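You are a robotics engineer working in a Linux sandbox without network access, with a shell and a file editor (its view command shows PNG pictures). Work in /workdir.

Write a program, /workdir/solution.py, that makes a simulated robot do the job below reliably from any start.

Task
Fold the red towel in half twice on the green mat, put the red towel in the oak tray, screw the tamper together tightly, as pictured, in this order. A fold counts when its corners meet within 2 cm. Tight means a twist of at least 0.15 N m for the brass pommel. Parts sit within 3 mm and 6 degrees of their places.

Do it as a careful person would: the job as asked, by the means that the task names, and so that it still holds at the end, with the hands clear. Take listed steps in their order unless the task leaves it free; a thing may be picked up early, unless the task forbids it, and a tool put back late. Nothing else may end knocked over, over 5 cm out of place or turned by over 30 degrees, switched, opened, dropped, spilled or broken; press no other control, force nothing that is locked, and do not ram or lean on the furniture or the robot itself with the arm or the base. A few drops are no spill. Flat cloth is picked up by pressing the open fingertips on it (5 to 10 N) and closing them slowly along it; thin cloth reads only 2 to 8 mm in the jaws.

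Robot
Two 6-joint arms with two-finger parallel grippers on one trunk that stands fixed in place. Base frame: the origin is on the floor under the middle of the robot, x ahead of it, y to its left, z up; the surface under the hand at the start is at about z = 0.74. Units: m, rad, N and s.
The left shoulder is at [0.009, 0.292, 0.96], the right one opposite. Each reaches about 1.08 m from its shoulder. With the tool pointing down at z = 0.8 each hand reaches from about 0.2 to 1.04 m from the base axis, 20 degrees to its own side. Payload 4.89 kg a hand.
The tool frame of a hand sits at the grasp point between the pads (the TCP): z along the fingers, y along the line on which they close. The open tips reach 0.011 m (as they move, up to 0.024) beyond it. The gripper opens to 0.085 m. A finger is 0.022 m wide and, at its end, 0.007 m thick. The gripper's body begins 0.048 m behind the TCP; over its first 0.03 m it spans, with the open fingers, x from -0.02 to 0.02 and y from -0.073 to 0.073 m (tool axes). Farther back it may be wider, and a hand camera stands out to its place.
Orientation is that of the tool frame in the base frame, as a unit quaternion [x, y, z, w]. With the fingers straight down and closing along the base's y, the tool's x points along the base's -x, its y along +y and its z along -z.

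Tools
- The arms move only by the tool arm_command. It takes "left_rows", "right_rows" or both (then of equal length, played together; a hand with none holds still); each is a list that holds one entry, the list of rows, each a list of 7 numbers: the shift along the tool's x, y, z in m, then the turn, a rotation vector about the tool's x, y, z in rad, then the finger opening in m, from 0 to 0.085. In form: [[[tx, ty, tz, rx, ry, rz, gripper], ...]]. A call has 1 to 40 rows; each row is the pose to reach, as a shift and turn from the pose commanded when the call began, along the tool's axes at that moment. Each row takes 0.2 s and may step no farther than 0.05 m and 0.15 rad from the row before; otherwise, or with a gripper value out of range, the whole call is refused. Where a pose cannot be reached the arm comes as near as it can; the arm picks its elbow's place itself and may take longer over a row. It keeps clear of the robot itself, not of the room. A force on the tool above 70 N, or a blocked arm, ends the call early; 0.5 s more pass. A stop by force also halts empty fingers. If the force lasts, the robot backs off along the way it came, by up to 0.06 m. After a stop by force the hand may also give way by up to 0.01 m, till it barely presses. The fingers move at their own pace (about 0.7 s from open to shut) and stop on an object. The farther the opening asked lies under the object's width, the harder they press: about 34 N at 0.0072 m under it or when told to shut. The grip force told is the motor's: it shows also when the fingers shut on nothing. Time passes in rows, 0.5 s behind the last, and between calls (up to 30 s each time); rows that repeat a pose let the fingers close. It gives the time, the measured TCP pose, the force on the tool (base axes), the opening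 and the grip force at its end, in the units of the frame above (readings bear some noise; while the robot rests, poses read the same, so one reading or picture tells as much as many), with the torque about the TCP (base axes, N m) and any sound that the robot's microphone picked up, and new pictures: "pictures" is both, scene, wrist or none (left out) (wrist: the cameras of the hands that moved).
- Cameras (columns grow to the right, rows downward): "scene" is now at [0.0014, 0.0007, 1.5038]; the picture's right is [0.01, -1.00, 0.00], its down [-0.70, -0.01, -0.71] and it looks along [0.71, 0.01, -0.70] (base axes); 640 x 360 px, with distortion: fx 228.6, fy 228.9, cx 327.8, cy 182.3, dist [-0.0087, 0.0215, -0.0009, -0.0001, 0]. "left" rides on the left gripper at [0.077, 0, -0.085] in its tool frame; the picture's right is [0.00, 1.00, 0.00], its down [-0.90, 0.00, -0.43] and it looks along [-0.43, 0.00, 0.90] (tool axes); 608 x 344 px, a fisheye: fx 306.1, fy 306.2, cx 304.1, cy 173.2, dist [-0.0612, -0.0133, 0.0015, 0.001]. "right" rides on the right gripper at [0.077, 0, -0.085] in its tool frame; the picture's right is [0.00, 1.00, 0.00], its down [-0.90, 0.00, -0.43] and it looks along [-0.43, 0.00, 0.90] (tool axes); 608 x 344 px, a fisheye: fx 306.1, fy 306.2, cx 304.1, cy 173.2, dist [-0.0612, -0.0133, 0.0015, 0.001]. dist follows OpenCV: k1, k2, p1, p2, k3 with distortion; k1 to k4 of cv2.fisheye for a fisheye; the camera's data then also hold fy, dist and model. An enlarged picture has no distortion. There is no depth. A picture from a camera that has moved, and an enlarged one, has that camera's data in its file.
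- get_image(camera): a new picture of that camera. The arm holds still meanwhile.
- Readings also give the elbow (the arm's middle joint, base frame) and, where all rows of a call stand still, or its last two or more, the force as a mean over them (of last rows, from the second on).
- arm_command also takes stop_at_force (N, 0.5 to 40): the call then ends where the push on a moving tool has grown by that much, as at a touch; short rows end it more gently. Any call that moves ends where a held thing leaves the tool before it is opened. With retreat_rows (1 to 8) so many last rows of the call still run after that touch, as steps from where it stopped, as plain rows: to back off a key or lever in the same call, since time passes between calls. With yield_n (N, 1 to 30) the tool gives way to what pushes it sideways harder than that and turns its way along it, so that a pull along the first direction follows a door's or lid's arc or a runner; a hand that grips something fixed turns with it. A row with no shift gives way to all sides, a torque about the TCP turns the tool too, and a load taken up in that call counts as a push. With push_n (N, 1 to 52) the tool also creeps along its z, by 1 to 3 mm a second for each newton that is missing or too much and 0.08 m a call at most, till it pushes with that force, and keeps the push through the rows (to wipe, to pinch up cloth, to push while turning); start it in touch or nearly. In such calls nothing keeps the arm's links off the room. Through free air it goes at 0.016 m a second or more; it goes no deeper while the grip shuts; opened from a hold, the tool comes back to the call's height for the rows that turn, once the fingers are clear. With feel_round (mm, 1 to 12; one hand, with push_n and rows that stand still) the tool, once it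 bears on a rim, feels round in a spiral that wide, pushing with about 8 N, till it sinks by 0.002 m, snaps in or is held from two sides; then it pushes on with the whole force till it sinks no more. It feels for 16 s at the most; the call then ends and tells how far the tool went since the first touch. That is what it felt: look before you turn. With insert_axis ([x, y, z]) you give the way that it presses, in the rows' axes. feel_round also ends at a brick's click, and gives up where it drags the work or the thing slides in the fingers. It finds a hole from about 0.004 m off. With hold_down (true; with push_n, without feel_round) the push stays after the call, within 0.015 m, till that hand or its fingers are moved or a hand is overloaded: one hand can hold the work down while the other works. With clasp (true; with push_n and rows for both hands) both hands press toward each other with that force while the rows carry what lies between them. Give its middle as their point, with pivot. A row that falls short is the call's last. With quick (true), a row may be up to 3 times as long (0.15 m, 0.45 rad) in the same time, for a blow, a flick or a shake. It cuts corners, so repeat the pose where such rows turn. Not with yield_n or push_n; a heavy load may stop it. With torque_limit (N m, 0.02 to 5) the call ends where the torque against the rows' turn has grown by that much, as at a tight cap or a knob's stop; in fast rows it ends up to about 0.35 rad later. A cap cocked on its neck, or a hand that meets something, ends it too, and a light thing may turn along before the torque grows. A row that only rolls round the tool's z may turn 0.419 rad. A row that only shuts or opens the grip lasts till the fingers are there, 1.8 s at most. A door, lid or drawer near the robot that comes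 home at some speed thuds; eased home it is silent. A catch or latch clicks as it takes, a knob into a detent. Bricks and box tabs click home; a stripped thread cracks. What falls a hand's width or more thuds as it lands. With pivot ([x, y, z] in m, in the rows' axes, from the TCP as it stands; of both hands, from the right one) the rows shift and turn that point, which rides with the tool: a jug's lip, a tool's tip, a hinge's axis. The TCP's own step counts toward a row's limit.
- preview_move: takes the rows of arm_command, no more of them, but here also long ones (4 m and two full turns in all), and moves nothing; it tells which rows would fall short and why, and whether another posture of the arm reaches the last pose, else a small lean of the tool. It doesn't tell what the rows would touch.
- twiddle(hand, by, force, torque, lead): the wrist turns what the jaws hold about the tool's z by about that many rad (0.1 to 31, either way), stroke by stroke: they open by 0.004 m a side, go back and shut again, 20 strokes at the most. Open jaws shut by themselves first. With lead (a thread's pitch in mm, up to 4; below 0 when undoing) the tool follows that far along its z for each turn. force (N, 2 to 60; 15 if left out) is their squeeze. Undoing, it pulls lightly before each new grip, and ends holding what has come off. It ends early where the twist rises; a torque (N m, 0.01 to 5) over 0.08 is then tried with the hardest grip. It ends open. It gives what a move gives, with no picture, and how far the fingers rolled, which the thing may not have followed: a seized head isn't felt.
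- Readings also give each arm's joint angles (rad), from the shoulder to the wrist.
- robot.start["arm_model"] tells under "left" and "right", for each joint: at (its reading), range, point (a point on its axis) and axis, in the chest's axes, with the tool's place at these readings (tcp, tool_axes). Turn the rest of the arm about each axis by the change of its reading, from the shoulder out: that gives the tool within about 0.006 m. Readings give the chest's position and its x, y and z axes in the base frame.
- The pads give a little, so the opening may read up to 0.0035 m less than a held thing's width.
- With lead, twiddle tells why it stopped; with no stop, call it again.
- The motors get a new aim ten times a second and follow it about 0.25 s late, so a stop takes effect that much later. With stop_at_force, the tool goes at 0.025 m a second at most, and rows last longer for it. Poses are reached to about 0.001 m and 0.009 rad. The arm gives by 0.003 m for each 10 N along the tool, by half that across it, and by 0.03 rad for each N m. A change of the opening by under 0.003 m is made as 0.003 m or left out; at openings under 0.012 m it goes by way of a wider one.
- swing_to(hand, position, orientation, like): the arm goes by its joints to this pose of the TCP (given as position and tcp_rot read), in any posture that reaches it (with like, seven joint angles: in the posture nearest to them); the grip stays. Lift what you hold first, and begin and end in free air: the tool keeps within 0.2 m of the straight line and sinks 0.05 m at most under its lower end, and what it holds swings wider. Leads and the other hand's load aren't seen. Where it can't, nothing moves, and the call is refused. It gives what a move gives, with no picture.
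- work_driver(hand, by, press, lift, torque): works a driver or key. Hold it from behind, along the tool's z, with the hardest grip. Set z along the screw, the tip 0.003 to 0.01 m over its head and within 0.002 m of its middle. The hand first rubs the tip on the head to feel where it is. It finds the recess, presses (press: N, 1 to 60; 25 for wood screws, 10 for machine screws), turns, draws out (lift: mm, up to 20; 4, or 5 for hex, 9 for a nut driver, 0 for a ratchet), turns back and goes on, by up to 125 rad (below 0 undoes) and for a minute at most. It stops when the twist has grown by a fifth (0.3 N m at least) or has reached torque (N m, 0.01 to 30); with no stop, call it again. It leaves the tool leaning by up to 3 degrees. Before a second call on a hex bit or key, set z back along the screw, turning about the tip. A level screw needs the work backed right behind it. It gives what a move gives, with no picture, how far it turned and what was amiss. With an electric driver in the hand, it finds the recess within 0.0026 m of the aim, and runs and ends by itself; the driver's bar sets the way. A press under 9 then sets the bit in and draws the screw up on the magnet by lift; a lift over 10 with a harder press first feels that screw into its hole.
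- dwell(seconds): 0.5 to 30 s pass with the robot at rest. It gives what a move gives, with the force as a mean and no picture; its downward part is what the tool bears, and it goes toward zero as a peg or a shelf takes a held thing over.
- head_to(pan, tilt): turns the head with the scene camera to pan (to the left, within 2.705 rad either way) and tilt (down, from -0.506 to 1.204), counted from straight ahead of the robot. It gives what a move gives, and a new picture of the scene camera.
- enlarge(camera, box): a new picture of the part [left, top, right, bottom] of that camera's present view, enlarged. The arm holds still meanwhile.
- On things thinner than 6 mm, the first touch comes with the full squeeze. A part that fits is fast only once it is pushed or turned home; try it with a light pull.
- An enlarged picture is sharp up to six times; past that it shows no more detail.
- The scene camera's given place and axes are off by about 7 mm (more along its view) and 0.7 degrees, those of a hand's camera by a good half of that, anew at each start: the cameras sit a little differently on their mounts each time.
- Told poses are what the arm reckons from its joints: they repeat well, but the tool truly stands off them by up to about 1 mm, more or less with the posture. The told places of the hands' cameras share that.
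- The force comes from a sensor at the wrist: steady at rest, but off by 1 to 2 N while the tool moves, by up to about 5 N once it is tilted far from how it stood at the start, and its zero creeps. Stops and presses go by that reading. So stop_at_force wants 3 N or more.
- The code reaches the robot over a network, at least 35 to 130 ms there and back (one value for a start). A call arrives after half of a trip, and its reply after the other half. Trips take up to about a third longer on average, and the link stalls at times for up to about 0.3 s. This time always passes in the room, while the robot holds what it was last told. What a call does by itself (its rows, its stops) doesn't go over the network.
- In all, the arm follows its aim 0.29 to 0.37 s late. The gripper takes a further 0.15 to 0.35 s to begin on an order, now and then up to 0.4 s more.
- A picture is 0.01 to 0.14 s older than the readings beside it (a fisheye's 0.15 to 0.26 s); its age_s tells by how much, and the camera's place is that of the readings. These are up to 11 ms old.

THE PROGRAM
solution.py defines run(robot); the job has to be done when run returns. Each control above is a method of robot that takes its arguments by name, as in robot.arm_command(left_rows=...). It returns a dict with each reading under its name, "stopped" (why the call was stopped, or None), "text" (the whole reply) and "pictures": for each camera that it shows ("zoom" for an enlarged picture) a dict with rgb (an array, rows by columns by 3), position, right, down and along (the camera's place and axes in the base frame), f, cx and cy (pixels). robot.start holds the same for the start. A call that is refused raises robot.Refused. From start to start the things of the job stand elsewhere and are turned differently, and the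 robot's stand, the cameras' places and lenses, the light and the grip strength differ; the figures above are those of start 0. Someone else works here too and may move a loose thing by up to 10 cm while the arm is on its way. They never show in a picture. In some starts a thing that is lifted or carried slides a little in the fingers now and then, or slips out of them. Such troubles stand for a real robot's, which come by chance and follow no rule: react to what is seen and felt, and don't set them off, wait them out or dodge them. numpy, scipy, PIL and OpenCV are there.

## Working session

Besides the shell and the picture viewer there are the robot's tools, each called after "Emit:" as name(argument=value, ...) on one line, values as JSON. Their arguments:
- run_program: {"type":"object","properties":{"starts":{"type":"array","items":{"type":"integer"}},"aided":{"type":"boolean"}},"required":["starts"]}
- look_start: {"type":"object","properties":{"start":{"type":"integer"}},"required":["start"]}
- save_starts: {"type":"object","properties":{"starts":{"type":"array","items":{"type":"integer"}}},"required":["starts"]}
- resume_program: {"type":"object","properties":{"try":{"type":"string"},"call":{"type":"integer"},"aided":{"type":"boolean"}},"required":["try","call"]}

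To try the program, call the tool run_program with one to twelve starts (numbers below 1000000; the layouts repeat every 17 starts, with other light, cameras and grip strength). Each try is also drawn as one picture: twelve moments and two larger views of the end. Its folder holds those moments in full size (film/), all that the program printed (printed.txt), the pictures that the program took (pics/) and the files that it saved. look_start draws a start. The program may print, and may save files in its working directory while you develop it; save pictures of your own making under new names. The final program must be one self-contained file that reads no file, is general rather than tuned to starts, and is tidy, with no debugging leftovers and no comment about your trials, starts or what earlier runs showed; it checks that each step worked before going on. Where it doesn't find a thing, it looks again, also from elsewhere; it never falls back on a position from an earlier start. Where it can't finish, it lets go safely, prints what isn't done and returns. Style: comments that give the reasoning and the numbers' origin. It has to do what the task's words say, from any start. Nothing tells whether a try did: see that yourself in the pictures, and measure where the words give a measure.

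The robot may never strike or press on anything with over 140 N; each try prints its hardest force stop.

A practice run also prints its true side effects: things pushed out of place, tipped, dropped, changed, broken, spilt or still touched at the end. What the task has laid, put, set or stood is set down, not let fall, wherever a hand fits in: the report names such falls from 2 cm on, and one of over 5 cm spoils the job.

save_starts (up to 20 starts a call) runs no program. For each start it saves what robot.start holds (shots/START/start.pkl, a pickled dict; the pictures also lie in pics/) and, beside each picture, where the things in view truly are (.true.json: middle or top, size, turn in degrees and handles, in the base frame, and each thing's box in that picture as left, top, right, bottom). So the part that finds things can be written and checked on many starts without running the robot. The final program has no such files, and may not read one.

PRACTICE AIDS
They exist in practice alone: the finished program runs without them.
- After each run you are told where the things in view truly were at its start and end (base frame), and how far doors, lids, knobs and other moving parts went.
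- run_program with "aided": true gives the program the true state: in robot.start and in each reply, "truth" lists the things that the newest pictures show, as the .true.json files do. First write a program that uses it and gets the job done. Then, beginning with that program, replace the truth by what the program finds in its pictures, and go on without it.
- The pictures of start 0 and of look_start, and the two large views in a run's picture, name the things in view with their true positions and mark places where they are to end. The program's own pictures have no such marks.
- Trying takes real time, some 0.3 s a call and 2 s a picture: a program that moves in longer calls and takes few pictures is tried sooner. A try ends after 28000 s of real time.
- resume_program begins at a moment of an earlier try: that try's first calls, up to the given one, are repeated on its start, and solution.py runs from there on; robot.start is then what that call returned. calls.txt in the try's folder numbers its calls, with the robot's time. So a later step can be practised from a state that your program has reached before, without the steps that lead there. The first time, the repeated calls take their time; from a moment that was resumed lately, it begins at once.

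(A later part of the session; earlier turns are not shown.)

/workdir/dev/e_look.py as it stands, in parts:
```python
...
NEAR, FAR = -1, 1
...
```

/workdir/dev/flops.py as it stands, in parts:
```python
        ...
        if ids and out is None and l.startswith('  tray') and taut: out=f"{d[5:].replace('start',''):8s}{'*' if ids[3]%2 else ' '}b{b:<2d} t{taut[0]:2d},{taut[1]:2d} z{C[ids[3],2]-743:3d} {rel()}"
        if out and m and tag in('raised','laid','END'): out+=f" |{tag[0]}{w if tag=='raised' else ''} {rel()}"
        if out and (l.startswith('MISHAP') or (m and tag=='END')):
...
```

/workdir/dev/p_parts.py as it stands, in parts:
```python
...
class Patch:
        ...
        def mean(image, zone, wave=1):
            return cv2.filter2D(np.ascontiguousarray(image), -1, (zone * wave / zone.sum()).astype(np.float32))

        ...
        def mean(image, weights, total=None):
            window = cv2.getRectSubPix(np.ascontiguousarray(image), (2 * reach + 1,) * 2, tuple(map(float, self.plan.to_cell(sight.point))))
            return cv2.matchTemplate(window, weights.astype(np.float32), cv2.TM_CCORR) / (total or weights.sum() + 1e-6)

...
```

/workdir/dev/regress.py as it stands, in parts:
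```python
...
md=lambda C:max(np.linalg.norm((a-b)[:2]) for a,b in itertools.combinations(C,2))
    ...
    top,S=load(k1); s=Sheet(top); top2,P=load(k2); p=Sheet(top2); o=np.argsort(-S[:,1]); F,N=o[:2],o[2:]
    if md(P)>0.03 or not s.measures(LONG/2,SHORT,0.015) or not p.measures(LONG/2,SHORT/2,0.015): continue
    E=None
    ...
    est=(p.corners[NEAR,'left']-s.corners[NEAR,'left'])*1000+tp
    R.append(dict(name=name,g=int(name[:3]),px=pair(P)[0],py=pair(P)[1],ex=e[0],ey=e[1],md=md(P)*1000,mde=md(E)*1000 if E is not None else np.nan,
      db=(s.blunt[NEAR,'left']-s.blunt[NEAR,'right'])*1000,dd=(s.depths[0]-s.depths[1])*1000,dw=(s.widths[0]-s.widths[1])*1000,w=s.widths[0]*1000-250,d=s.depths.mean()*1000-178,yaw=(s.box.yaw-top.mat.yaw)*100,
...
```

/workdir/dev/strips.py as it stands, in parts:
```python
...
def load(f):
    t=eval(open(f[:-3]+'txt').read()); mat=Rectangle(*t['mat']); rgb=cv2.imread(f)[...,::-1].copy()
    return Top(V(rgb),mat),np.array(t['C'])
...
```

Emit:
run_program(starts=[173,174,175,176,177,178,179,180,181,182,183,184], aided=true)

```text
start 173: the program ran to its end; ended at 580 s after 309 calls; force stops 0; side effects: none; picture: runs/080_start173/film.png
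truly, at the start (base frame, m): red towel middle [0.783, -0.088, 0.763], its own corners [[0.728, -0.098, 0.743], [0.813, -0.185, 0.749], [0.817, -0.104, 0.795], [0.804, 0.027, 0.743]], 25% lying open; green mat top [0.745, -0.095, 0.742], turned -90.0 degrees; towel tray top [0.723, 0.239, 0.746], turned -91.0 degrees; tamping disc middle [1.057, -0.33, 0.777], turned -48.0 degrees; blue levelling collar middle [0.655, -0.357, 0.745], turned 100.0 degrees; walnut tamper grip middle [0.827, -0.474, 0.758], turned -178.0 degrees; brass pommel middle [0.758, -0.362, 0.749], turned -57.0 degrees; new seal middle [0.675, -0.503, 0.745], turned -90.0 degrees; brass crown disc middle [0.655, -0.581, 0.745], turned -90.0 degrees; oak tray middle [0.723, 0.239, 0.754], turned -91.0 degrees; knurled nut middle [0.655, -0.653, 0.748], turned -90.0 degrees; cracked seal middle [0.76, -0.503, 0.745], turned -90.0 degrees
truly, at the end (base frame, m): red towel middle [0.704, 0.244, 0.75], its own corners [[0.639, 0.304, 0.754], [0.619, 0.301, 0.747], [0.638, 0.301, 0.769], [0.632, 0.297, 0.769]], 26% lying open; green mat top [0.745, -0.095, 0.742], turned -90.0 degrees; towel tray top [0.723, 0.239, 0.746], turned -91.0 degrees; tamping disc middle [1.057, -0.33, 0.777], turned -48.0 degrees; blue levelling collar middle [0.655, -0.357, 0.745], turned 100.0 degrees; walnut tamper grip middle [0.827, -0.474, 0.758], turned -178.0 degrees; brass pommel middle [0.758, -0.362, 0.749], turned -57.0 degrees; new seal middle [0.675, -0.503, 0.745], turned -90.0 degrees; cracked seal middle [0.76, -0.503, 0.745], turned -90.0 degrees; oak tray middle [0.723, 0.239, 0.754], turned -91.0 degrees; brass crown disc middle [0.655, -0.581, 0.745], turned -90.0 degrees; knurled nut middle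 [0.655, -0.653, 0.748], turned -90.0 degrees; yellow tray middle [0.72, -0.76, 0.751], turned -90.0 degrees; leaflet middle [1.009, -0.67, 0.873], turned -90.0 degrees
the towel slipped out of the fingers; trying again
the towel slipped out of the fingers; trying again

start 174: the program ran to its end; ended at 524 s after 308 calls; force stops 0; side effects: none; picture: runs/080_start174/film.png
truly, at the start (base frame, m): red towel middle [0.814, 0.034, 0.758], its own corners [[0.756, 0.031, 0.743], [0.75, -0.1, 0.745], [0.862, -0.028, 0.743], [0.876, 0.157, 0.743]], 29% lying open; green mat top [0.795, -0.045, 0.742], turned -90.0 degrees; towel tray top [0.862, 0.291, 0.746], turned -89.0 degrees; tamping disc middle [0.944, -0.343, 0.777], turned -36.0 degrees; blue levelling collar middle [0.841, -0.289, 0.745], turned -2.0 degrees; walnut tamper grip middle [0.728, -0.295, 0.758], turned -98.0 degrees; brass pommel middle [0.728, -0.355, 0.749], turned 122.0 degrees; new seal middle [0.725, -0.453, 0.745], turned -90.0 degrees; brass crown disc middle [0.705, -0.531, 0.745], turned -90.0 degrees; knurled nut middle [0.705, -0.603, 0.748], turned -90.0 degrees; cracked seal middle [0.81, -0.453, 0.745], turned -90.0 degrees; yellow tray middle [0.77, -0.71, 0.751], turned -90.0 degrees; oak tray middle [0.862, 0.291, 0.754], turned -89.0 degrees
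truly, at the end (base frame, m): red towel middle [0.776, -0.025, 0.743], its own corners [[0.658, 0.154, 0.743], [0.661, -0.191, 0.743], [0.896, -0.199, 0.75], [0.885, 0.138, 0.759]], 98% lying open; green mat top [0.795, -0.045, 0.742], turned -90.0 degrees; towel tray top [0.862, 0.291, 0.746], turned -89.0 degrees; tamping disc middle [0.944, -0.343, 0.777], turned -36.0 degrees; blue levelling collar middle [0.841, -0.289, 0.745], turned -2.0 degrees; walnut tamper grip middle [0.728, -0.295, 0.758], turned -98.0 degrees; brass pommel middle [0.728, -0.355, 0.749], turned 122.0 degrees; new seal middle [0.725, -0.453, 0.745], turned -90.0 degrees; cracked seal middle [0.81, -0.453, 0.745], turned -90.0 degrees; brass crown disc middle [0.705, -0.531, 0.745], turned -90.0 degrees; knurled nut middle [0.705, -0.603, 0.748], turned -90.0 degrees; yellow tray middle [0.77, -0.71, 0.751], turned -90.0 degrees; leaflet middle [1.059, -0.62, 0.873], turned -90.0 degrees

start 175: the program ran to its end; ended at 275 s after 146 calls; force stops 0; side effects: none; picture: runs/080_start175/film.png
truly, at the start (base frame, m): red towel middle [0.772, -0.002, 0.76], its own corners [[0.697, -0.026, 0.743], [0.777, -0.102, 0.748], [0.811, -0.078, 0.743], [0.759, 0.121, 0.744]], 25% lying open; green mat top [0.745, 0.005, 0.742], turned -90.0 degrees; towel tray top [0.755, 0.342, 0.746], turned -92.0 degrees; tamping disc middle [0.908, -0.184, 0.778], turned -156.0 degrees; blue levelling collar middle [0.783, -0.266, 0.745], turned -76.0 degrees; walnut tamper grip middle [0.86, -0.334, 0.758], turned 15.0 degrees; brass pommel middle [0.614, -0.304, 0.749], turned 46.0 degrees; new seal middle [0.675, -0.403, 0.745], turned -90.0 degrees; cracked seal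 middle [0.76, -0.403, 0.745], turned -90.0 degrees; oak tray middle [0.755, 0.342, 0.754], turned -92.0 degrees; brass crown disc middle [0.655, -0.481, 0.745], turned -90.0 degrees; knurled nut middle [0.655, -0.553, 0.748], turned -90.0 degrees
truly, at the end (base frame, m): red towel middle [0.748, 0.344, 0.75], its own corners [[0.669, 0.402, 0.758], [0.667, 0.4, 0.76], [0.669, 0.409, 0.751], [0.669, 0.409, 0.759]], 26% lying open; green mat top [0.745, 0.005, 0.742], turned -90.0 degrees; towel tray top [0.755, 0.342, 0.746], turned -92.0 degrees; tamping disc middle [0.908, -0.184, 0.778], turned -156.0 degrees; blue levelling collar middle [0.783, -0.266, 0.745], turned -76.0 degrees; walnut tamper grip middle [0.86, -0.334, 0.758], turned 15.0 degrees; brass pommel middle [0.614, -0.304, 0.749], turned 46.0 degrees; new seal middle [0.675, -0.403, 0.745], turned -90.0 degrees; cracked seal middle [0.76, -0.403, 0.745], turned -90.0 degrees; oak tray middle [0.755, 0.342, 0.754], turned -92.0 degrees; brass crown disc middle [0.655, -0.481, 0.745], turned -90.0 degrees; knurled nut middle [0.655, -0.553, 0.748], turned -90.0 degrees; yellow tray middle [0.72, -0.66, 0.751], turned -90.0 degrees; leaflet middle [1.009, -0.57, 0.873], turned -90.0 degrees

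start 176: the program ran to its end; ended at 605 s after 335 calls; force stops 0; side effects: none; picture: runs/080_start176/film.png
truly, at the start (base frame, m): red towel middle [0.882, 0.06, 0.76], its own corners [[0.809, 0.048, 0.745], [0.879, -0.044, 0.746], [0.907, -0.039, 0.745], [0.905, 0.193, 0.743]], 25% lying open; green mat top [0.845, 0.005, 0.742], turned -90.0 degrees; towel tray top [0.863, 0.351, 0.746], turned -93.0 degrees; tamping disc middle [1.043, -0.284, 0.777], turned -63.0 degrees; blue levelling collar middle [0.881, -0.296, 0.745], turned -7.0 degrees; walnut tamper grip middle [0.73, -0.26, 0.758], turned 67.0 degrees; brass pommel middle [0.763, -0.333, 0.749], turned 57.0 degrees
truly, at the end (base frame, m): red towel middle [0.85, 0.355, 0.751], its own corners [[0.764, 0.406, 0.75], [0.768, 0.403, 0.753], [0.77, 0.389, 0.747], [0.771, 0.416, 0.752]], 26% lying open; green mat top [0.845, 0.005, 0.742], turned -90.0 degrees; towel tray top [0.863, 0.351, 0.746], turned -93.0 degrees; tamping disc middle [1.043, -0.284, 0.777], turned -63.0 degrees; blue levelling collar middle [0.881, -0.296, 0.745], turned -7.0 degrees; walnut tamper grip middle [0.73, -0.26, 0.758], turned 67.0 degrees; brass pommel middle [0.763, -0.333, 0.749], turned 57.0 degrees; new seal middle [0.775, -0.403, 0.745], turned -90.0 degrees; cracked seal middle [0.86, -0.403, 0.745], turned -90.0 degrees; oak tray middle [0.863, 0.351, 0.754], turned -93.0 degrees; brass crown disc middle [0.755, -0.481, 0.745], turned -90.0 degrees; knurled nut middle [0.755, -0.553, 0.748], turned -90.0 degrees; yellow tray middle [0.82, -0.66, 0.751], turned -90.0 degrees; leaflet middle [1.109, -0.57, 0.873], turned -90.0 degrees; leaflet middle [1.14, 0.083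, 0.873], turned -89.0 degrees
the towel slipped out of the fingers; trying again
the towel slipped out of the fingers; trying again

start 177: the program ran to its end; ended at 286 s after 146 calls; force stops 0; side effects: none; picture: runs/080_start177/film.png
truly, at the start (base frame, m): red towel middle [0.746, 0.007, 0.762], its own corners [[0.693, -0.021, 0.743], [0.791, -0.085, 0.749], [0.799, -0.05, 0.743], [0.687, 0.12, 0.744]], 22% lying open; green mat top [0.745, 0.005, 0.742], turned -90.0 degrees; towel tray top [0.707, 0.329, 0.746], turned -93.0 degrees; tamping disc middle [0.657, -0.235, 0.777], turned -125.0 degrees; blue levelling collar middle [0.998, -0.165, 0.745], turned 75.0 degrees; walnut tamper grip middle [0.841, -0.295, 0.758], turned 47.0 degrees; brass pommel middle [0.597, -0.343, 0.749], turned -39.0 degrees; new seal middle [0.675, -0.403, 0.745], turned -90.0 degrees; cracked seal middle [0.76, -0.403, 0.745], turned -90.0 degrees; brass crown disc middle [0.655, -0.481, 0.745], turned -90.0 degrees; knurled nut middle [0.655, -0.553, 0.748], turned -90.0 degrees; oak tray middle [0.707, 0.329, 0.754], turned -93.0 degrees; yellow tray middle [0.72, -0.66, 0.751], turned -90.0 degrees
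truly, at the end (base frame, m): red towel middle [0.699, 0.338, 0.75], its own corners [[0.615, 0.391, 0.756], [0.616, 0.39, 0.758], [0.607, 0.387, 0.747], [0.609, 0.384, 0.749]], 26% lying open; green mat top [0.745, 0.005, 0.742], turned -90.0 degrees; towel tray top [0.706, 0.33, 0.746], turned -93.0 degrees; tamping disc middle [0.657, -0.235, 0.777], turned -125.0 degrees; blue levelling collar middle [0.998, -0.165, 0.745], turned 75.0 degrees; walnut tamper grip middle [0.841, -0.295, 0.758], turned 47.0 degrees; brass pommel middle [0.597, -0.343, 0.749], turned -39.0 degrees; new seal middle [0.675, -0.403, 0.745], turned -90.0 degrees; cracked seal middle [0.76, -0.403, 0.745], turned -90.0 degrees; oak tray middle [0.706, 0.33, 0.754], turned -93.0 degrees; brass crown disc middle [0.655, -0.481, 0.745], turned -90.0 degrees; knurled nut middle [0.655, -0.553, 0.748], turned -90.0 degrees; yellow tray middle [0.72, -0.66, 0.751], turned -90.0 degrees; leaflet middle [1.009, -0.57, 0.873], turned -90.0 degrees

start 178: the program ran to its end; ended at 549 s after 285 calls; force stops 0; side effects: none; picture: runs/080_start178/film.png
truly, at the start (base frame, m): red towel middle [0.763, 0.007, 0.76], its own corners [[0.69, 0.002, 0.743], [0.752, -0.091, 0.747], [0.785, -0.05, 0.771], [0.826, 0.122, 0.743]], 24% lying open; green mat top [0.745, 0.005, 0.742], turned -90.0 degrees; towel tray top [0.713, 0.328, 0.746], turned -91.0 degrees; tamping disc middle [0.917, -0.284, 0.777], turned 153.0 degrees; blue levelling collar middle [0.752, -0.317, 0.745], turned -62.0 degrees; walnut tamper grip middle [0.836, -0.266, 0.758], turned -44.0 degrees; brass pommel middle [0.679, -0.235, 0.749], turned -20.0 degrees; oak tray middle [0.713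, 0.328, 0.754], turned -91.0 degrees; new seal middle [0.675, -0.403, 0.745], turned -90.0 degrees; brass crown disc middle [0.655, -0.481, 0.745], turned -90.0 degrees; cracked seal middle [0.76, -0.403, 0.745], turned -90.0 degrees; knurled nut middle [0.655, -0.553, 0.748], turned -90.0 degrees; yellow tray middle [0.72, -0.66, 0.751], turned -90.0 degrees; leaflet middle [1.009, -0.57, 0.873], turned -90.0 degrees
truly, at the end (base frame, m): red towel middle [0.715, 0.035, 0.758], its own corners [[0.758, -0.002, 0.743], [0.691, 0.071, 0.743], [0.655, -0.064, 0.743], [0.764, -0.093, 0.754]], 30% lying open; green mat top [0.745, 0.005, 0.742], turned -90.0 degrees; towel tray top [0.713, 0.328, 0.746], turned -91.0 degrees; tamping disc middle [0.917, -0.284, 0.777], turned 153.0 degrees; blue levelling collar middle [0.752, -0.317, 0.745], turned -62.0 degrees; walnut tamper grip middle [0.836, -0.266, 0.758], turned -44.0 degrees; brass pommel middle [0.679, -0.235, 0.749], turned -20.0 degrees; new seal middle [0.675, -0.403, 0.745], turned -90.0 degrees; cracked seal middle [0.76, -0.403, 0.745], turned -90.0 degrees; brass crown disc middle [0.655, -0.481, 0.745], turned -90.0 degrees; knurled nut middle [0.655, -0.553, 0.748], turned -90.0 degrees; yellow tray middle [0.72, -0.66, 0.751], turned -90.0 degrees; leaflet middle [1.009, -0.57, 0.873], turned -90.0 degrees; oak tray middle [0.713, 0.328, 0.754], turned -91.0 degrees
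the second fold is askew; trying again

start 179: the program ran to its end; ended at 308 s after 166 calls; force stops 0; side effects: none; picture: runs/080_start179/film.png
truly, at the start (base frame, m): red towel middle [0.766, 0.001, 0.758], its own corners [[0.706, 0.003, 0.743], [0.702, -0.126, 0.745], [0.819, -0.067, 0.743], [0.793, 0.129, 0.743]], 28% lying open; green mat top [0.745, 0.005, 0.742], turned -90.0 degrees; towel tray top [0.799, 0.342, 0.746], turned -86.0 degrees; tamping disc middle [0.94, -0.198, 0.777], turned -71.0 degrees; blue levelling collar middle [0.773, -0.303, 0.745], turned 172.0 degrees; walnut tamper grip middle [0.651, -0.27, 0.758], turned 45.0 degrees; brass pommel middle [1.046, -0.179, 0.749], turned 30.0 degrees; oak tray middle [0.799, 0.342, 0.754], turned -86.0 degrees; new seal middle [0.675, -0.403, 0.745], turned -90.0 degrees; brass crown disc middle [0.655, -0.481, 0.745], turned -90.0 degrees; cracked seal middle [0.76, -0.403, 0.745], turned -90.0 degrees
truly, at the end (base frame, m): red towel middle [0.796, 0.342, 0.75], its own corners [[0.708, 0.391, 0.757], [0.709, 0.386, 0.761], [0.711, 0.398, 0.747], [0.709, 0.395, 0.755]], 26% lying open; green mat top [0.745, 0.005, 0.742], turned -90.0 degrees; towel tray top [0.799, 0.342, 0.746], turned -86.0 degrees; tamping disc middle [0.94, -0.198, 0.777], turned -71.0 degrees; blue levelling collar middle [0.773, -0.303, 0.745], turned 172.0 degrees; walnut tamper grip middle [0.651, -0.27, 0.758], turned 45.0 degrees; brass pommel middle [1.046, -0.179, 0.749], turned 30.0 degrees; new seal middle [0.675, -0.403, 0.745], turned -90.0 degrees; cracked seal middle [0.76, -0.403, 0.745], turned -90.0 degrees; oak tray middle [0.799, 0.342, 0.754], turned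 -86.0 degrees; brass crown disc middle [0.655, -0.481, 0.745], turned -90.0 degrees; knurled nut middle [0.655, -0.553, 0.748], turned -90.0 degrees; yellow tray middle [0.72, -0.66, 0.751], turned -90.0 degrees; leaflet middle [1.046, 0.118, 0.873], turned -93.0 degrees; leaflet middle [1.009, -0.57, 0.873], turned -90.0 degrees

start 180: the program ran to its end; ended at 300 s after 167 calls; force stops 0; side effects: none; picture: runs/080_start180/film.png
truly, at the start (base frame, m): red towel middle [0.903, 0.003, 0.763], its own corners [[0.847, -0.022, 0.743], [0.929, -0.102, 0.761], [0.949, -0.042, 0.749], [0.892, 0.107, 0.743]], 22% lying open; green mat top [0.845, 0.005, 0.742], turned -90.0 degrees; towel tray top [0.828, 0.324, 0.746], turned -89.0 degrees; tamping disc middle [0.976, -0.301, 0.777], turned 133.0 degrees; blue levelling collar middle [0.875, -0.304, 0.745], turned -64.0 degrees; walnut tamper grip middle [0.783, -0.327, 0.758], turned 38.0 degrees; brass pommel middle [0.75, -0.262, 0.749], turned -146.0 degrees; brass crown disc middle [0.755, -0.481, 0.745], turned -90.0 degrees; new seal middle [0.775, -0.403, 0.745], turned -90.0 degrees; knurled nut middle [0.755, -0.553, 0.748], turned -90.0 degrees; cracked seal middle [0.86, -0.403, 0.745], turned -90.0 degrees; oak tray middle [0.828, 0.324, 0.754], turned -89.0 degrees; yellow tray middle [0.82, -0.66, 0.751], turned -90.0 degrees
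truly, at the end (base frame, m): red towel middle [0.819, 0.32, 0.751], its own corners [[0.731, 0.368, 0.749], [0.728, 0.369, 0.747], [0.743, 0.38, 0.758], [0.732, 0.373, 0.751]], 25% lying open; green mat top [0.845, 0.005, 0.742], turned -90.0 degrees; towel tray top [0.828, 0.324, 0.746], turned -89.0 degrees; tamping disc middle [0.976, -0.301, 0.777], turned 133.0 degrees; blue levelling collar middle [0.875, -0.304, 0.745], turned -64.0 degrees; walnut tamper grip middle [0.783, -0.327, 0.758], turned 38.0 degrees; brass pommel middle [0.75, -0.262, 0.749], turned -146.0 degrees; new seal middle [0.775, -0.403, 0.745], turned -90.0 degrees; cracked seal middle [0.86, -0.403, 0.745], turned -90.0 degrees; oak tray middle [0.828, 0.324, 0.754], turned -89.0 degrees; brass crown disc middle [0.755, -0.481, 0.745], turned -90.0 degrees; knurled nut middle [0.755, -0.553, 0.748], turned -90.0 degrees; yellow tray middle [0.82, -0.66, 0.751], turned -90.0 degrees; leaflet middle [1.109, -0.57, 0.873], turned -90.0 degrees; leaflet middle [1.178, -0.121, 0.873], turned -100.0 degrees
the towel slipped out of the fingers; trying again

start 181: the program ran to its end; ended at 587 s after 312 calls; force stops 0; side effects: none; picture: runs/080_start181/film.png
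truly, at the start (base frame, m): red towel middle [0.776, -0.03, 0.76], its own corners [[0.72, -0.046, 0.743], [0.806, -0.128, 0.749], [0.827, -0.101, 0.743], [0.73, 0.079, 0.743]], 22% lying open; green mat top [0.795, -0.045, 0.742], turned -90.0 degrees; towel tray top [0.856, 0.287, 0.746], turned -92.0 degrees; tamping disc middle [0.894, -0.356, 0.777], turned -170.0 degrees; blue levelling collar middle [0.952, -0.129, 0.747], turned 16.0 degrees; walnut tamper grip middle [0.786, -0.31, 0.758], turned -46.0 degrees; brass pommel middle [0.683, -0.333, 0.749], turned 114.0 degrees; new seal middle [0.725, -0.453, 0.745], turned -90.0 degrees; brass crown disc middle [0.705, -0.531, 0.745], turned -90.0 degrees; oak tray middle [0.856, 0.287, 0.754], turned -92.0 degrees; cracked seal middle [0.81, -0.453, 0.745], turned -90.0 degrees
truly, at the end (base frame, m): red towel middle [0.682, 0.025, 0.745], its own corners [[0.6, 0.079, 0.736], [0.595, 0.069, 0.741], [0.612, 0.088, 0.729], [0.603, 0.085, 0.741]], 27% lying open; green mat top [0.795, -0.045, 0.742], turned -90.0 degrees; towel tray top [0.856, 0.287, 0.746], turned -92.0 degrees; tamping disc middle [0.894, -0.356, 0.777], turned -170.0 degrees; blue levelling collar middle [0.952, -0.129, 0.747], turned 16.0 degrees; walnut tamper grip middle [0.786, -0.31, 0.758], turned -46.0 degrees; brass pommel middle [0.683, -0.333, 0.749], turned 114.0 degrees; new seal middle [0.725, -0.453, 0.745], turned -90.0 degrees; cracked seal middle [0.81, -0.453, 0.745], turned -90.0 degrees; brass crown disc middle [0.705, -0.531, 0.745], turned -90.0 degrees; knurled nut middle [0.705, -0.603, 0.748], turned -90.0 degrees; yellow tray middle [0.77, -0.71, 0.751], turned -90.0 degrees; leaflet middle [1.059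, -0.62, 0.873], turned -90.0 degrees; leaflet middle [1.119, -0.146, 0.873], turned -94.0 degrees
the second fold is askew; trying again

start 182: the program ran to its end; ended at 547 s after 301 calls; force stops 0; side effects: none; picture: runs/080_start182/film.png
truly, at the start (base frame, m): red towel middle [0.784, -0.039, 0.759], its own corners [[0.705, -0.056, 0.747], [0.779, -0.14, 0.748], [0.804, -0.127, 0.743], [0.795, 0.085, 0.743]], 22% lying open; green mat top [0.745, -0.045, 0.742], turned -90.0 degrees; towel tray top [0.725, 0.304, 0.746], turned -92.0 degrees; tamping disc middle [0.622, -0.355, 0.777], turned -159.0 degrees; blue levelling collar middle [1.004, -0.252, 0.745], turned -12.0 degrees; walnut tamper grip middle [0.878, -0.34, 0.758], turned -83.0 degrees; brass pommel middle [0.747, -0.323, 0.749], turned 40.0 degrees; new seal middle [0.675, -0.453, 0.745], turned -90.0 degrees; oak tray middle [0.725, 0.304, 0.754], turned -92.0 degrees; brass crown disc middle [0.655, -0.531, 0.745], turned -90.0 degrees; cracked seal middle [0.76, -0.453, 0.745], turned -90.0 degrees; knurled nut middle [0.655, -0.603, 0.748], turned -90.0 degrees
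truly, at the end (base frame, m): red towel middle [0.729, -0.025, 0.754], its own corners [[0.788, -0.169, 0.758], [0.69, 0.097, 0.752], [0.704, 0.056, 0.744], [0.683, -0.202, 0.745]], 48% lying open; green mat top [0.745, -0.045, 0.742], turned -90.0 degrees; towel tray top [0.725, 0.304, 0.746], turned -92.0 degrees; tamping disc middle [0.622, -0.355, 0.777], turned -159.0 degrees; blue levelling collar middle [1.004, -0.252, 0.745], turned -12.0 degrees; walnut tamper grip middle [0.878, -0.34, 0.758], turned -83.0 degrees; brass pommel middle [0.747, -0.323, 0.749], turned 40.0 degrees; new seal middle [0.675, -0.453, 0.745], turned -90.0 degrees; cracked seal middle [0.76, -0.453, 0.745], turned -90.0 degrees; brass crown disc middle [0.655, -0.531, 0.745], turned -90.0 degrees; knurled nut middle [0.655, -0.603, 0.748], turned -90.0 degrees; yellow tray middle [0.72, -0.71, 0.751], turned -90.0 degrees; leaflet middle [1.009, -0.62, 0.873], turned -90.0 degrees; leaflet middle [1.055, 0.032, 0.873], turned -75.0 degrees
the towel does not lie folded in the tray; trying again

start 183: the program ran to its end; ended at 528 s after 280 calls; force stops 0; side effects: none; picture: runs/080_start183/film.png
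truly, at the start (base frame, m): red towel middle [0.768, -0.094, 0.766], its own corners [[0.71, -0.116, 0.747], [0.8, -0.196, 0.75], [0.831, -0.125, 0.743], [0.717, 0.011, 0.743]], 20% lying open; green mat top [0.745, -0.095, 0.742], turned -90.0 degrees; towel tray top [0.715, 0.236, 0.746], turned -85.0 degrees; tamping disc middle [0.911, -0.353, 0.777], turned -77.0 degrees; blue levelling collar middle [0.708, -0.376, 0.745], turned 58.0 degrees; walnut tamper grip middle [0.837, -0.388, 0.758], turned 56.0 degrees; brass pommel middle [0.606, -0.437, 0.749], turned 25.0 degrees; new seal middle [0.675, -0.503, 0.745], turned -90.0 degrees; oak tray middle [0.715, 0.236, 0.754], turned -85.0 degrees; brass crown disc middle [0.655, -0.581, 0.745], turned -90.0 degrees; cracked seal middle [0.76, -0.503, 0.745], turned -90.0 degrees; knurled nut middle [0.655, -0.653, 0.748], turned -90.0 degrees
truly, at the end (base frame, m): red towel middle [0.762, -0.146, 0.749], its own corners [[0.572, -0.154, 0.741], [0.861, 0.004, 0.753], [0.747, -0.142, 0.752], [0.685, -0.192, 0.746]], 59% lying open; green mat top [0.745, -0.095, 0.742], turned -90.0 degrees; towel tray top [0.715, 0.236, 0.746], turned -85.0 degrees; tamping disc middle [0.911, -0.353, 0.777], turned -77.0 degrees; blue levelling collar middle [0.708, -0.376, 0.745], turned 58.0 degrees; walnut tamper grip middle [0.837, -0.388, 0.758], turned 56.0 degrees; brass pommel middle [0.606, -0.437, 0.749], turned 25.0 degrees; new seal middle [0.675, -0.503, 0.745], turned -90.0 degrees; cracked seal middle [0.76, -0.503, 0.745], turned -90.0 degrees; brass crown disc middle [0.655, -0.581, 0.745], turned -90.0 degrees; knurled nut middle [0.655, -0.653, 0.748], turned -90.0 degrees; yellow tray middle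 [0.72, -0.76, 0.751], turned -90.0 degrees; leaflet middle [1.04, 0.007, 0.873], turned -79.0 degrees; leaflet middle [1.009, -0.67, 0.873], turned -90.0 degrees
the second fold is askew; trying again

start 184: the program ran to its end; ended at 699 s after 373 calls; force stops 0; side effects: none; picture: runs/080_start184/film.png
truly, at the start (base frame, m): red towel middle [0.731, 0.002, 0.76], its own corners [[0.675, -0.051, 0.745], [0.786, -0.076, 0.746], [0.798, -0.062, 0.743], [0.667, 0.106, 0.744]], 22% lying open; green mat top [0.745, 0.005, 0.742], turned -90.0 degrees; towel tray top [0.725, 0.335, 0.746], turned -96.0 degrees; tamping disc middle [0.909, -0.269, 0.777], turned 93.0 degrees; blue levelling collar middle [0.765, -0.276, 0.745], turned 75.0 degrees; walnut tamper grip middle [0.688, -0.272, 0.758], turned -161.0 degrees; brass pommel middle [0.859, -0.342, 0.749], turned 149.0 degrees; new seal middle [0.675, -0.403, 0.745], turned -90.0 degrees; brass crown disc middle [0.655, -0.481, 0.745], turned -90.0 degrees; oak tray middle [0.725, 0.335, 0.754], turned -96.0 degrees; knurled nut middle [0.655, -0.553, 0.748], turned -90.0 degrees; cracked seal middle [0.76, -0.403, 0.745], turned -90.0 degrees
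truly, at the end (base frame, m): red towel middle [0.714, 0.332, 0.75], its own corners [[0.635, 0.397, 0.755], [0.636, 0.394, 0.75], [0.644, 0.397, 0.763], [0.638, 0.398, 0.754]], 27% lying open; green mat top [0.745, 0.005, 0.742], turned -90.0 degrees; towel tray top [0.725, 0.335, 0.746], turned -96.0 degrees; tamping disc middle [0.909, -0.269, 0.777], turned 93.0 degrees; blue levelling collar middle [0.765, -0.276, 0.745], turned 75.0 degrees; walnut tamper grip middle [0.688, -0.272, 0.758], turned -161.0 degrees; brass pommel middle [0.859, -0.342, 0.749], turned 149.0 degrees; new seal middle [0.675, -0.403, 0.745], turned -90.0 degrees; cracked seal middle [0.76, -0.403, 0.745], turned -90.0 degrees; oak tray middle [0.725, 0.335, 0.754], turned -96.0 degrees; brass crown disc middle [0.655, -0.481, 0.745], turned -90.0 degrees; knurled nut middle [0.655, -0.553, 0.748], turned -90.0 degrees; yellow tray middle [0.72, -0.66, 0.751], turned -90.0 degrees; leaflet middle [1.009, -0.57, 0.873], turned -90.0 degrees
```

```bash
cd /workdir; python3 dev/corners.py runs/080_*; python3 dev/pred.py runs/080_*; sed -i "s/tag in('raised','laid','END')/tag in('clamped','hangs','laid','END')/; s/if tag=='raised'/if tag=='clamped'/" dev/flops.py; python3 dev/flops.py runs/080_*; cat dev/rounds.py; python3 dev/rounds.py runs/080_* | cut -c1-330
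```

```text
080_173  NL*b0 z0  NR b2 z4  FL b1 z8  FR*b2 z0   t of the fingers
080_173  NL*b7 z4  NR b2 z8  FL b6 z3  FR*b3 z19  | f1 N13 F11 | 16/47 o[9,6,7,4] z[43,46,21,0] | 20/33 o[5,6,8,14] z[21,26,8,0] | 20/29 o[5,3,5,16] z[22,22,7,0] 
080_175  NL b3 z0  NR*b1 z2  FL*b1 z19 FR b3 z0   | f1 N 2 F11 | 11/19 o[3,4,3,7] z[12,15,15,0] |  9/13 o[2,4,2,4] z[8,10,10,0] |  9/12 o[3,5,3,3] z[7,9,8,0] 
080_176  NL b3 z6  NR*b5 z0  FL*b7 z6  FR b4 z1   | f1 N 5 F 3 | 15/15 o[7,4,7,7] z[0,7,3,0] | 11/23 o[5,3,8,1] z[21,23,22,0] | 27/27 o[5,1,11,15] z[3,6,5,0] 
080_177  NL b3 z0  NR*b1 z3  FL*b8 z1  FR b3 z0   | f1 N 2 F10 |  9/22 o[1,2,6,4] z[19,21,6,0] | 11/18 o[3,4,4,6] z[13,15,2,0] |  9/14 o[3,4,5,5] z[9,11,2,0] 
080_178  NL b4 z0  NR*b1 z1  FL*b9 z1  FR b1 z0   | f1 N 5 F14 | 17/21 o[2,7,11,10] z[15,12,1,0] nd fold is askew
080_179  NL b3 z4  NR*b5 z3  FL*b3 z14 FR b2 z10  | f1 N 9 F14 | 12/31 o[2,6,2,7] z[25,29,24,0] | 14/21 o[2,9,2,5] z[11,16,9,0] | 12/18 o[2,7,2,5] z[10,14,8,0] 
080_180  NL*b1 z0  NR b1 z1  FL b4 z5  FR*b4 z1   | f1 N11 F 0 | 16/25 o[2,13,2,2] z[7,20,3,0] | 17/21 o[2,14,3,3] z[5,12,2,0] | 18/21 o[2,14,3,4] z[4,11,2,0] 
080_181  NL b2 z13 NR*b7 z0  FL*b2 z13 FR b2 z10  | f1 N10 F15 | 25/28 o[3,14,3,12] z[7,12,12,0] nd fold is askew
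080_182  NL b3 z0  NR*b3 z0  FL*b4 z10 FR b5 z0   | f1 N24 F 5 | 24/31 o[3,20,1,3] z[22,20,7,0] | 29/30 o[4,24,2,6] z[15,5,2,0] lded in the tray
080_183  NL b3 z4  NR*b5 z0  FL*b10z4  FR b1 z6   | f1 N10 F12 | 19/25 o[2,10,3,8] z[20,17,9,0] nd fold is askew
080_184  NL*b10z6  NR b2 z5  FL b3 z11 FR*b1 z7   | f1 N10 F 5 |  7/29 o[0,5,1,2] z[14,29,13,0] | 11/20 o[1,9,1,2] z[5,17,6,0] |  9/15 o[1,7,2,3] z[4,13,5,0] 
080_173  top  -8,  6 est -13,  5 true  -7,  6 d [169, 182] w [123, 125] sd [165, 175] sw [247, 248] md 16 20 [[0,-3],[6,0],[7,3],[-13,0]]
080_175  top  -6, -8 est  -6, -8 true  -3, -9 d [180, 175] w [123, 124] sd [178, 180] sw [246, 253] md 11 9 [[0,-3],[-1,-5],[0,4],[0,4]]
080_176  top   6,-11 est  -3, -8 true  -5, -9 d [190, 172] w [126, 126] sd [179, 183] sw [249, 249] md 15 27 [[-4,2],[0,0],[2,12],[1,-14]]
080_177  top   1, -3 est  -1, -8 true   3,  6 d [184, 178] w [129, 127] sd [177, 180] sw [252, 255] md  9 9 [[3,3],[4,2],[-2,-4],[-4,-1]]
080_178  top  -6,-16 est  -2,-16 true  -9,-12 d [180, 178] w [126, 125] sd [178, 181] sw [254, 253] md 17 None 
080_179  top  -5,-10 est  -1,-11 true  -3, -9 d [182, 177] w [126, 128] sd [180, 181] sw [253, 250] md 12 12 [[-1,-1],[0,-6],[0,2],[1,5]]
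080_180  top   5,  6 est   4, 10 true  10, 12 d [179, 177] w [123, 125] sd [181, 180] sw [250, 256] md 16 18 [[-1,0],[9,7],[-2,-4],[-5,-3]]
080_181  top  -9, 18 est -11, 20 true -12,-17 d [186, 179] w [128, 129] sd [179, 178] sw [255, 250] md 25 None 
080_182  top  -5, -2 est  -6, -9 true  16,-14 d [177, 174] w [126, 128] sd [180, 183] sw [248, 253] md 24 None 
080_183  top  -7,-19 est   3,-21 true  -4,-13 d [177, 178] w [128, 125] sd [180, 182] sw [254, 248] md 19 None 
080_184  top   1,  7 est   1,  1 true   5,  5 d [182, 179] w [121, 125] sd [179, 183] sw [249, 256] md  7 9 [[0,1],[5,0],[-3,0],[-2,-2]]
err [-2.62336364  0.85963636] [ 8.04733518 12.80924392] true [-0.86363636 -5.09090909] [8.39125873 9.93116807]
080_173 *b3  t27, 6 z-26  -4, -7,-21 |c4.8   2, -5,-14 |h  -6, -2,-12 |l  -3, -2,-13 |l  -3, -9,-16 |E -20, -3, -7 
080_175  b3  t27, 2 z -5   1,  4,-15 |c4.0   0,  2, -8 |h  -7,  3, -8 |l -14, -4,-17 |l  -3,  1, -8 |E   0,  0, -8 
080_176  b4  t12, 4 z  3  -5,  3, -3 |c4.4  -3,  1, -5 |h  -4,  1, -1 |l -13,-13,-12 |l -11,-15,-15 |E  -1,-27, -5 
080_177  b3  t11, 1 z-14  -5,  5, -6 |c4.2  -2, -1, -2 |h  -3, -1,  2 |l  -5,-13, -2 |l  -3, -1,  0 |E  -2,  3, -2 
080_179  b2  t39,13 z-15   6,  3,-24 |c4.3  -1, -2,-13 |h -10, -2,-10 |l  -2,  1, -8 |l  -3,  0,-10 |E   2,  3, -8 
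080_180 *b4  t20,12 z -9  -1,  0, -3 |c3.9  -1,  0, -1 |h  -1,  0,  0 |l  -1,  0, -1 |l  -1,  0, -1 |E  -3,  1, -2 
080_182  b5  t27, 8 z-17  -3,  3, -7 |c3.9  -4,  0, -2 |h  -4,  0,  1 |l  -7, -6, -1 |l  -5,  0,  0 X
080_184 *b1  t34,14 z-14   2, -2,-13 |c4.5   3, -3, -5 |h  -3, -4, -6 |l   1, -3, -4 |l   0, -3, -7 |E   1, -3, -5 
import sys,re
for d in sys.argv[1:]:
    out=[]
    for l in open(d+'/log.txt'):
        if m:=re.match(r'\s+sheet (\S+) .* d \[(\d+), (\d+)\] w \[(\d+), (\d+)\] \[.*?\] (\d+) \[.*?\] (\d+) \[.*?\] (\d+) \[.*?\] (\d+)',l):
            g=m.groups(); out.append(f'{float(g[0])*100:.0f}'+(f'({",".join(g[5:])})' if float(g[0])>0.9 else ''))
        elif 'ironed' in l: out.append('i')
        elif m:=re.match(r'\s+span (\S+) length (\S+)',l): out.append(f'<{float(m[1])*100:.0f}/{float(m[2])*100:.0f}>')
        elif 'one hand' in l: out.append('ONE')
        elif l.startswith('MISHAP'): out.append('!'+l[7:].strip()[-18:].replace(' ','_'))
        elif 'ridges' in l: out.append('FOLD')
        elif l.startswith('DONE'): out.append('DONE')
    print(d[-9:],' '.join(out))
_start173 29 <31/14> 57 <30/23> 97(0,1,8,8) i 98(0,2,1,2) FOLD !out_of_the_fingers ONE 34 !out_of_the_fingers ONE 29 <27/25> 69 <30/22> 79 <32/22> 88 i 100(10,10,9,8) i 99(10,9,3,6) i 93(23,10,3,5) <31/22> 94(5,5,14,11) i 89 <31/22> 87 i 97(6,3,4,19) i 98(7,2,6,3) FOLD 49 i 24 25 i 25 DONE
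_start174 30 <38/16> 57 <28/22> 76 <28/20> 79 <31/21> 100(3,1,5,12) i 101(4,0,2,16) <32/22> 100(2,15,13,9) i 101(3,15,6,5) i 100(2,13,5,5) <30/23> 102(3,9,8,0) i 102(3,9,8,2) i 102(3,13,8,1) <30/22> 102(11,3,6,7) i 101(10,2,5,18) i 101(13,2,3,17) <31/24> 101(4,15,6,5) i 102(4,15,5,5) i 102(5,14,4,5) <31/22> 97(5,5,5,8) <33/22> 1
_start175 26 <28/17> 46 <31/22> 64 <33/23> 98(4,1,17,3) i 98(3,1,1,3) FOLD 50 i 25 26 i 27 DONE
_start176 27 <34/15> 52 <28/18> !out_of_the_fingers ONE 32 <37/17> 59 <28/24> 99(4,7,20,4) i 100(3,7,12,5) <31/22> 99(3,5,8,11) i 99(3,3,3,14) <29/22> 95(1,6,8,6) i 97(2,6,3,15) !out_of_the_fingers ONE 48 <31/22> 91(4,7,7,1) <33/21> 87 <37/16> 58 <31/22> 90(3,4,5,15) <30/23> 100(3,4,7,7) i 100(3,5,7,4) FOLD 51 i 26 26 i 26 DONE
_start177 25 <31/18> 54 <32/25> 83 <31/24> 99(2,1,2,2) i 100(3,1,8,3) FOLD 51 i 26 27 i 27 DONE
_start178 26 <32/13> 49 <30/22> 72 <29/23> 89 <27/22> 90(12,3,9,13) <32/22> 92(4,2,15,0) <27/22> 93(14,2,8,17) <30/21> 89 <28/22> 91(9,4,2,17) <30/22> 89 <28/21> 92(12,6,9,5) <30/22> 88 i 99(4,1,11,0) i 99(4,1,9,1) FOLD 51 i 26 !cond_fold_is_askew 26 ONE 32
_start179 29 <36/11> 44 <30/23> 74 <32/22> 100(3,9,23,8) i 101(4,10,2,2) i 100(3,5,3,2) FOLD 51 i 26 26 i 26 DONE
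_start180 24 <29/18> 58 !out_of_the_fingers ONE 43 <28/16> 60 <33/24> 101(1,1,6,5) i 101(1,1,4,4) FOLD 51 i 24 27 i 27 DONE
_start181 24 <30/16> 46 <26/25> 86 <25/24> 83 <26/22> 89 <28/23> 87 <25/22> 88 <29/22> 89 <28/23> 93(4,8,18,2) <29/22> 89 <27/22> 91(4,7,12,9) <30/23> 88 <27/23> 92(1,8,10,2) <30/23> 95(0,4,7,18) <32/22> 102(2,9,13,6) i 102(2,7,2,2) FOLD 52 i 26 !cond_fold_is_askew 26
_start182 23 <29/20> 67 <30/22> 74 <28/22> 85 <26/22> 87 <28/23> 89 <26/23> 89 i 97(10,1,5,3) <33/21> 88 i 99(10,1,0,12) i 90(11,0,3,12) <37/22> 59 <31/22> 97(3,3,10,8) i 100(3,3,4,5) FOLD 51 i 26 28 !folded_in_the_tray 12 ONE 50
_start183 23 <31/17> 44 <27/20> 70 <29/22> 83 <26/23> 94(2,8,2,4) <34/22> 87 <34/21> 80 <42/19> 58 <31/22> 94(8,2,6,13) <31/23> 100(3,6,5,2) i 101(3,5,10,1) FOLD 51 i 26 !cond_fold_is_askew 25 ONE 40 <21/16> 50 <27/24> 63
_start184 22 <31/17> 46 <25/19> 64 <28/22> 86 <28/22> 92(10,2,3,14) <29/22> 89 <28/22> 90 <30/23> 95(3,1,13,0) <32/22> 99(9,3,3,19) i 100(9,3,3,6) i 101(20,3,1,8) <31/23> 101(11,3,2,8) i 100(12,3,1,9) i 96(19,2,2,10) <30/22> 90(10,2,0,13) <31/22> 97(5,10,16,5) i 100(5,9,9,5) i 100(5,15,9,5) <31/22> 100(7,2,11,15) i 102(9,1,3,1) 
```

```bash
cd /workdir; python3 - <<'E'
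s=open('dev/regress.py').read()
s=s.replace("if md(P)>0.03 or","if md(P)>0.032 or")
s=s.replace("R.append(dict(name=name,","R.append(dict(name=name,weak=float(F[S[F,2].argmin()]%2) if 0 else float(TYPE(L,i)),bl0=s.blunt[NEAR,'left']*1000,br0=s.blunt[NEAR,'right']*1000,")
s=s.replace("R=[]\n","""R=[]
def TYPE(L,i):
    j=max(k for k in range(i) if 'ridges' in L[k]); l=[x for x in L[:j] if x.startswith('  sheet')][-1]
    p=np.array(re.findall(r'\\[(-?\\d+), (-?\\d+)\\] (\\d+)',l)[-1][:2],float)
    C=np.array(ast.literal_eval(re.search(r'\\[\\[.*?\\]\\]',[x for x in L[:j] if '] look [[' in x][-1]).group(0)))
    return np.linalg.norm(C[:,:2]-p,axis=1).argmin()%2
""",1)
open('dev/regress.py','w').write(s)
E
python3 dev/regress.py; cat > dev/reg2.py <<'E'
import pickle,numpy as np,itertools
R=pickle.load(open('/tmp/R.pkl','rb')); A={k:np.array([r[k] for r in R]) for k in R[0]}
g=A['g']; cmd=np.select([g<68,g<74,g<80,g==80],[5,1,-1,-4-0.85*A['dd']]); back=np.select([g<68,g<74,g<80,g==80],[-4,3,2,5])
for t in ('py','ey'): A[t]=A[t]-cmd
for t in ('px','ex'): A[t]=A[t]+back
A['ty']=A['tly']+A['tRy']; A['tx']=A['tlx']-A['trx']; A['ab']=A['al']+A['ar']
G=np.stack([g<67,g>=67],1).astype(float)
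pre='db bl0 br0 dd dw w d yaw tlx tly trx tRy al ar bl br ty tx ab'.split()
for f in pre+['py','ey','px','ex']: print(f.ljust(4),*['%5.1f±%.1f'%(np.nanmean(A[f][A['weak']==k]),np.nanstd(A[f][A['weak']==k])) for k in (1,0)],end=' | ')
print()
def loo(fs,t):
    ok=np.isfinite(A[t]); X=np.column_stack([A[f] for f in fs]+[G])[ok]; y=A[t][ok]; H=X@np.linalg.pinv(X)
    return np.sqrt(np.mean(((y-H@y)/(1-np.diag(H)+1e-9))**2)),np.linalg.lstsq(X,y,rcond=None)[0].round(2)
for t in ('weak','px','py','ex','ey'):
    print(t,np.isfinite(A[t]).sum(),'base',*loo([],t),'type',*loo(['weak'],t))
    for n in (1,2,3):
        b=min(itertools.combinations(pre,n),key=lambda fs:loo(fs,t)[0]); r=loo(b,t); print('   ',b,round(r[0],2),r[1])
E
python3 dev/reg2.py
```

```text
61
db    -3.3±4.8   6.4±5.1 | bl0    9.2±2.9  12.9±3.7 | br0   12.5±3.3   6.5±3.0 | dd    -1.5±4.7  -2.9±3.0 | dw     0.2±4.1   0.9±4.0 | w      2.2±3.3   2.5±2.9 | d      1.3±2.5   1.7±1.9 | yaw    2.7±1.2   2.4±0.7 | tlx    0.3±3.7  -0.9±3.9 | tly   -5.6±4.0  -1.9±3.9 | trx    1.5±3.3   1.7±4.0 | tRy   -2.1±4.1   2.1±3.6 | al    -0.9±1.4   0.3±1.1 | ar    -0.8±1.3   0.2±1.2 | bl    -2.1±0.8  -2.1±0.8 | br     1.3±1.4   1.8±0.8 | ty    -7.7±7.4   0.3±7.0 | tx    -1.2±3.6  -2.6±2.2 | ab    -1.7±2.6   0.5±2.2 | py     0.0±7.4  -5.8±4.2 | ey     1.0±8.5  -5.1±5.5 | px     0.6±5.6  -1.2±4.9 | ex     4.3±5.9   1.1±5.6 | 
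weak 61 base 0.5139926589521082 [0.42 0.49] type 2.361969397734574e-16 [ 1.  0. -0.]
    ('db',) 0.36 [-0.05  0.46  0.62]
    ('br0', 'tRy') 0.32 [ 0.07 -0.04 -0.31 -0.17]
    ('br0', 'tly', 'ab') 0.29 [ 0.06 -0.05 -0.08 -0.35 -0.26]
px 61 base 5.134599081144009 [-2.56  1.08] type 5.168539671009827 [ 1.5  -3.19  0.35]
    ('w',) 4.78 [-0.63 -0.93  2.48]
    ('br0', 'w') 4.76 [ 0.21 -0.67 -2.91  0.73]
    ('dd', 'tx', 'ab') 4.7 [ 0.79 -0.95 -0.87 -2.91  0.38]
py 61 base 6.195634261792635 [-6.35 -0.98] type 5.634470520063052 [ 5.46 -8.63 -3.64]
    ('dd',) 5.69 [ 0.67 -5.66  1.04]
    ('dd', 'ab') 5.6 [ 0.73 -0.61 -5.72  0.75]
    ('dw', 'yaw', 'tly') 5.34 [-0.65 -2.17 -0.7  -3.08  2.37]
ex 46 base 5.608910538095916 [-0.42  4.98] type 5.586819578531645 [ 2.55 -1.44  3.61]
    ('w',) 5.05 [-0.8   1.64  6.6 ]
    ('tRy', 'ab') 4.98 [-0.44 -0.9  -0.37  4.03]
    ('dd', 'tx', 'ab') 4.65 [ 1.37 -1.71 -1.4  -1.11  3.71]
ey 46 base 6.8455220264408005 [-6.82  1.4 ] type 6.478184856787028 [ 5.07 -8.85 -1.33]
    ('dd',) 5.74 [ 0.98 -5.88  4.06]
    ('dd', 'ab') 5.58 [ 1.06 -0.7  -5.8   3.68]
    ('dd', 'tly', 'ab') 5.47 [ 0.85 -0.42 -0.91 -7.63  1.34]
```

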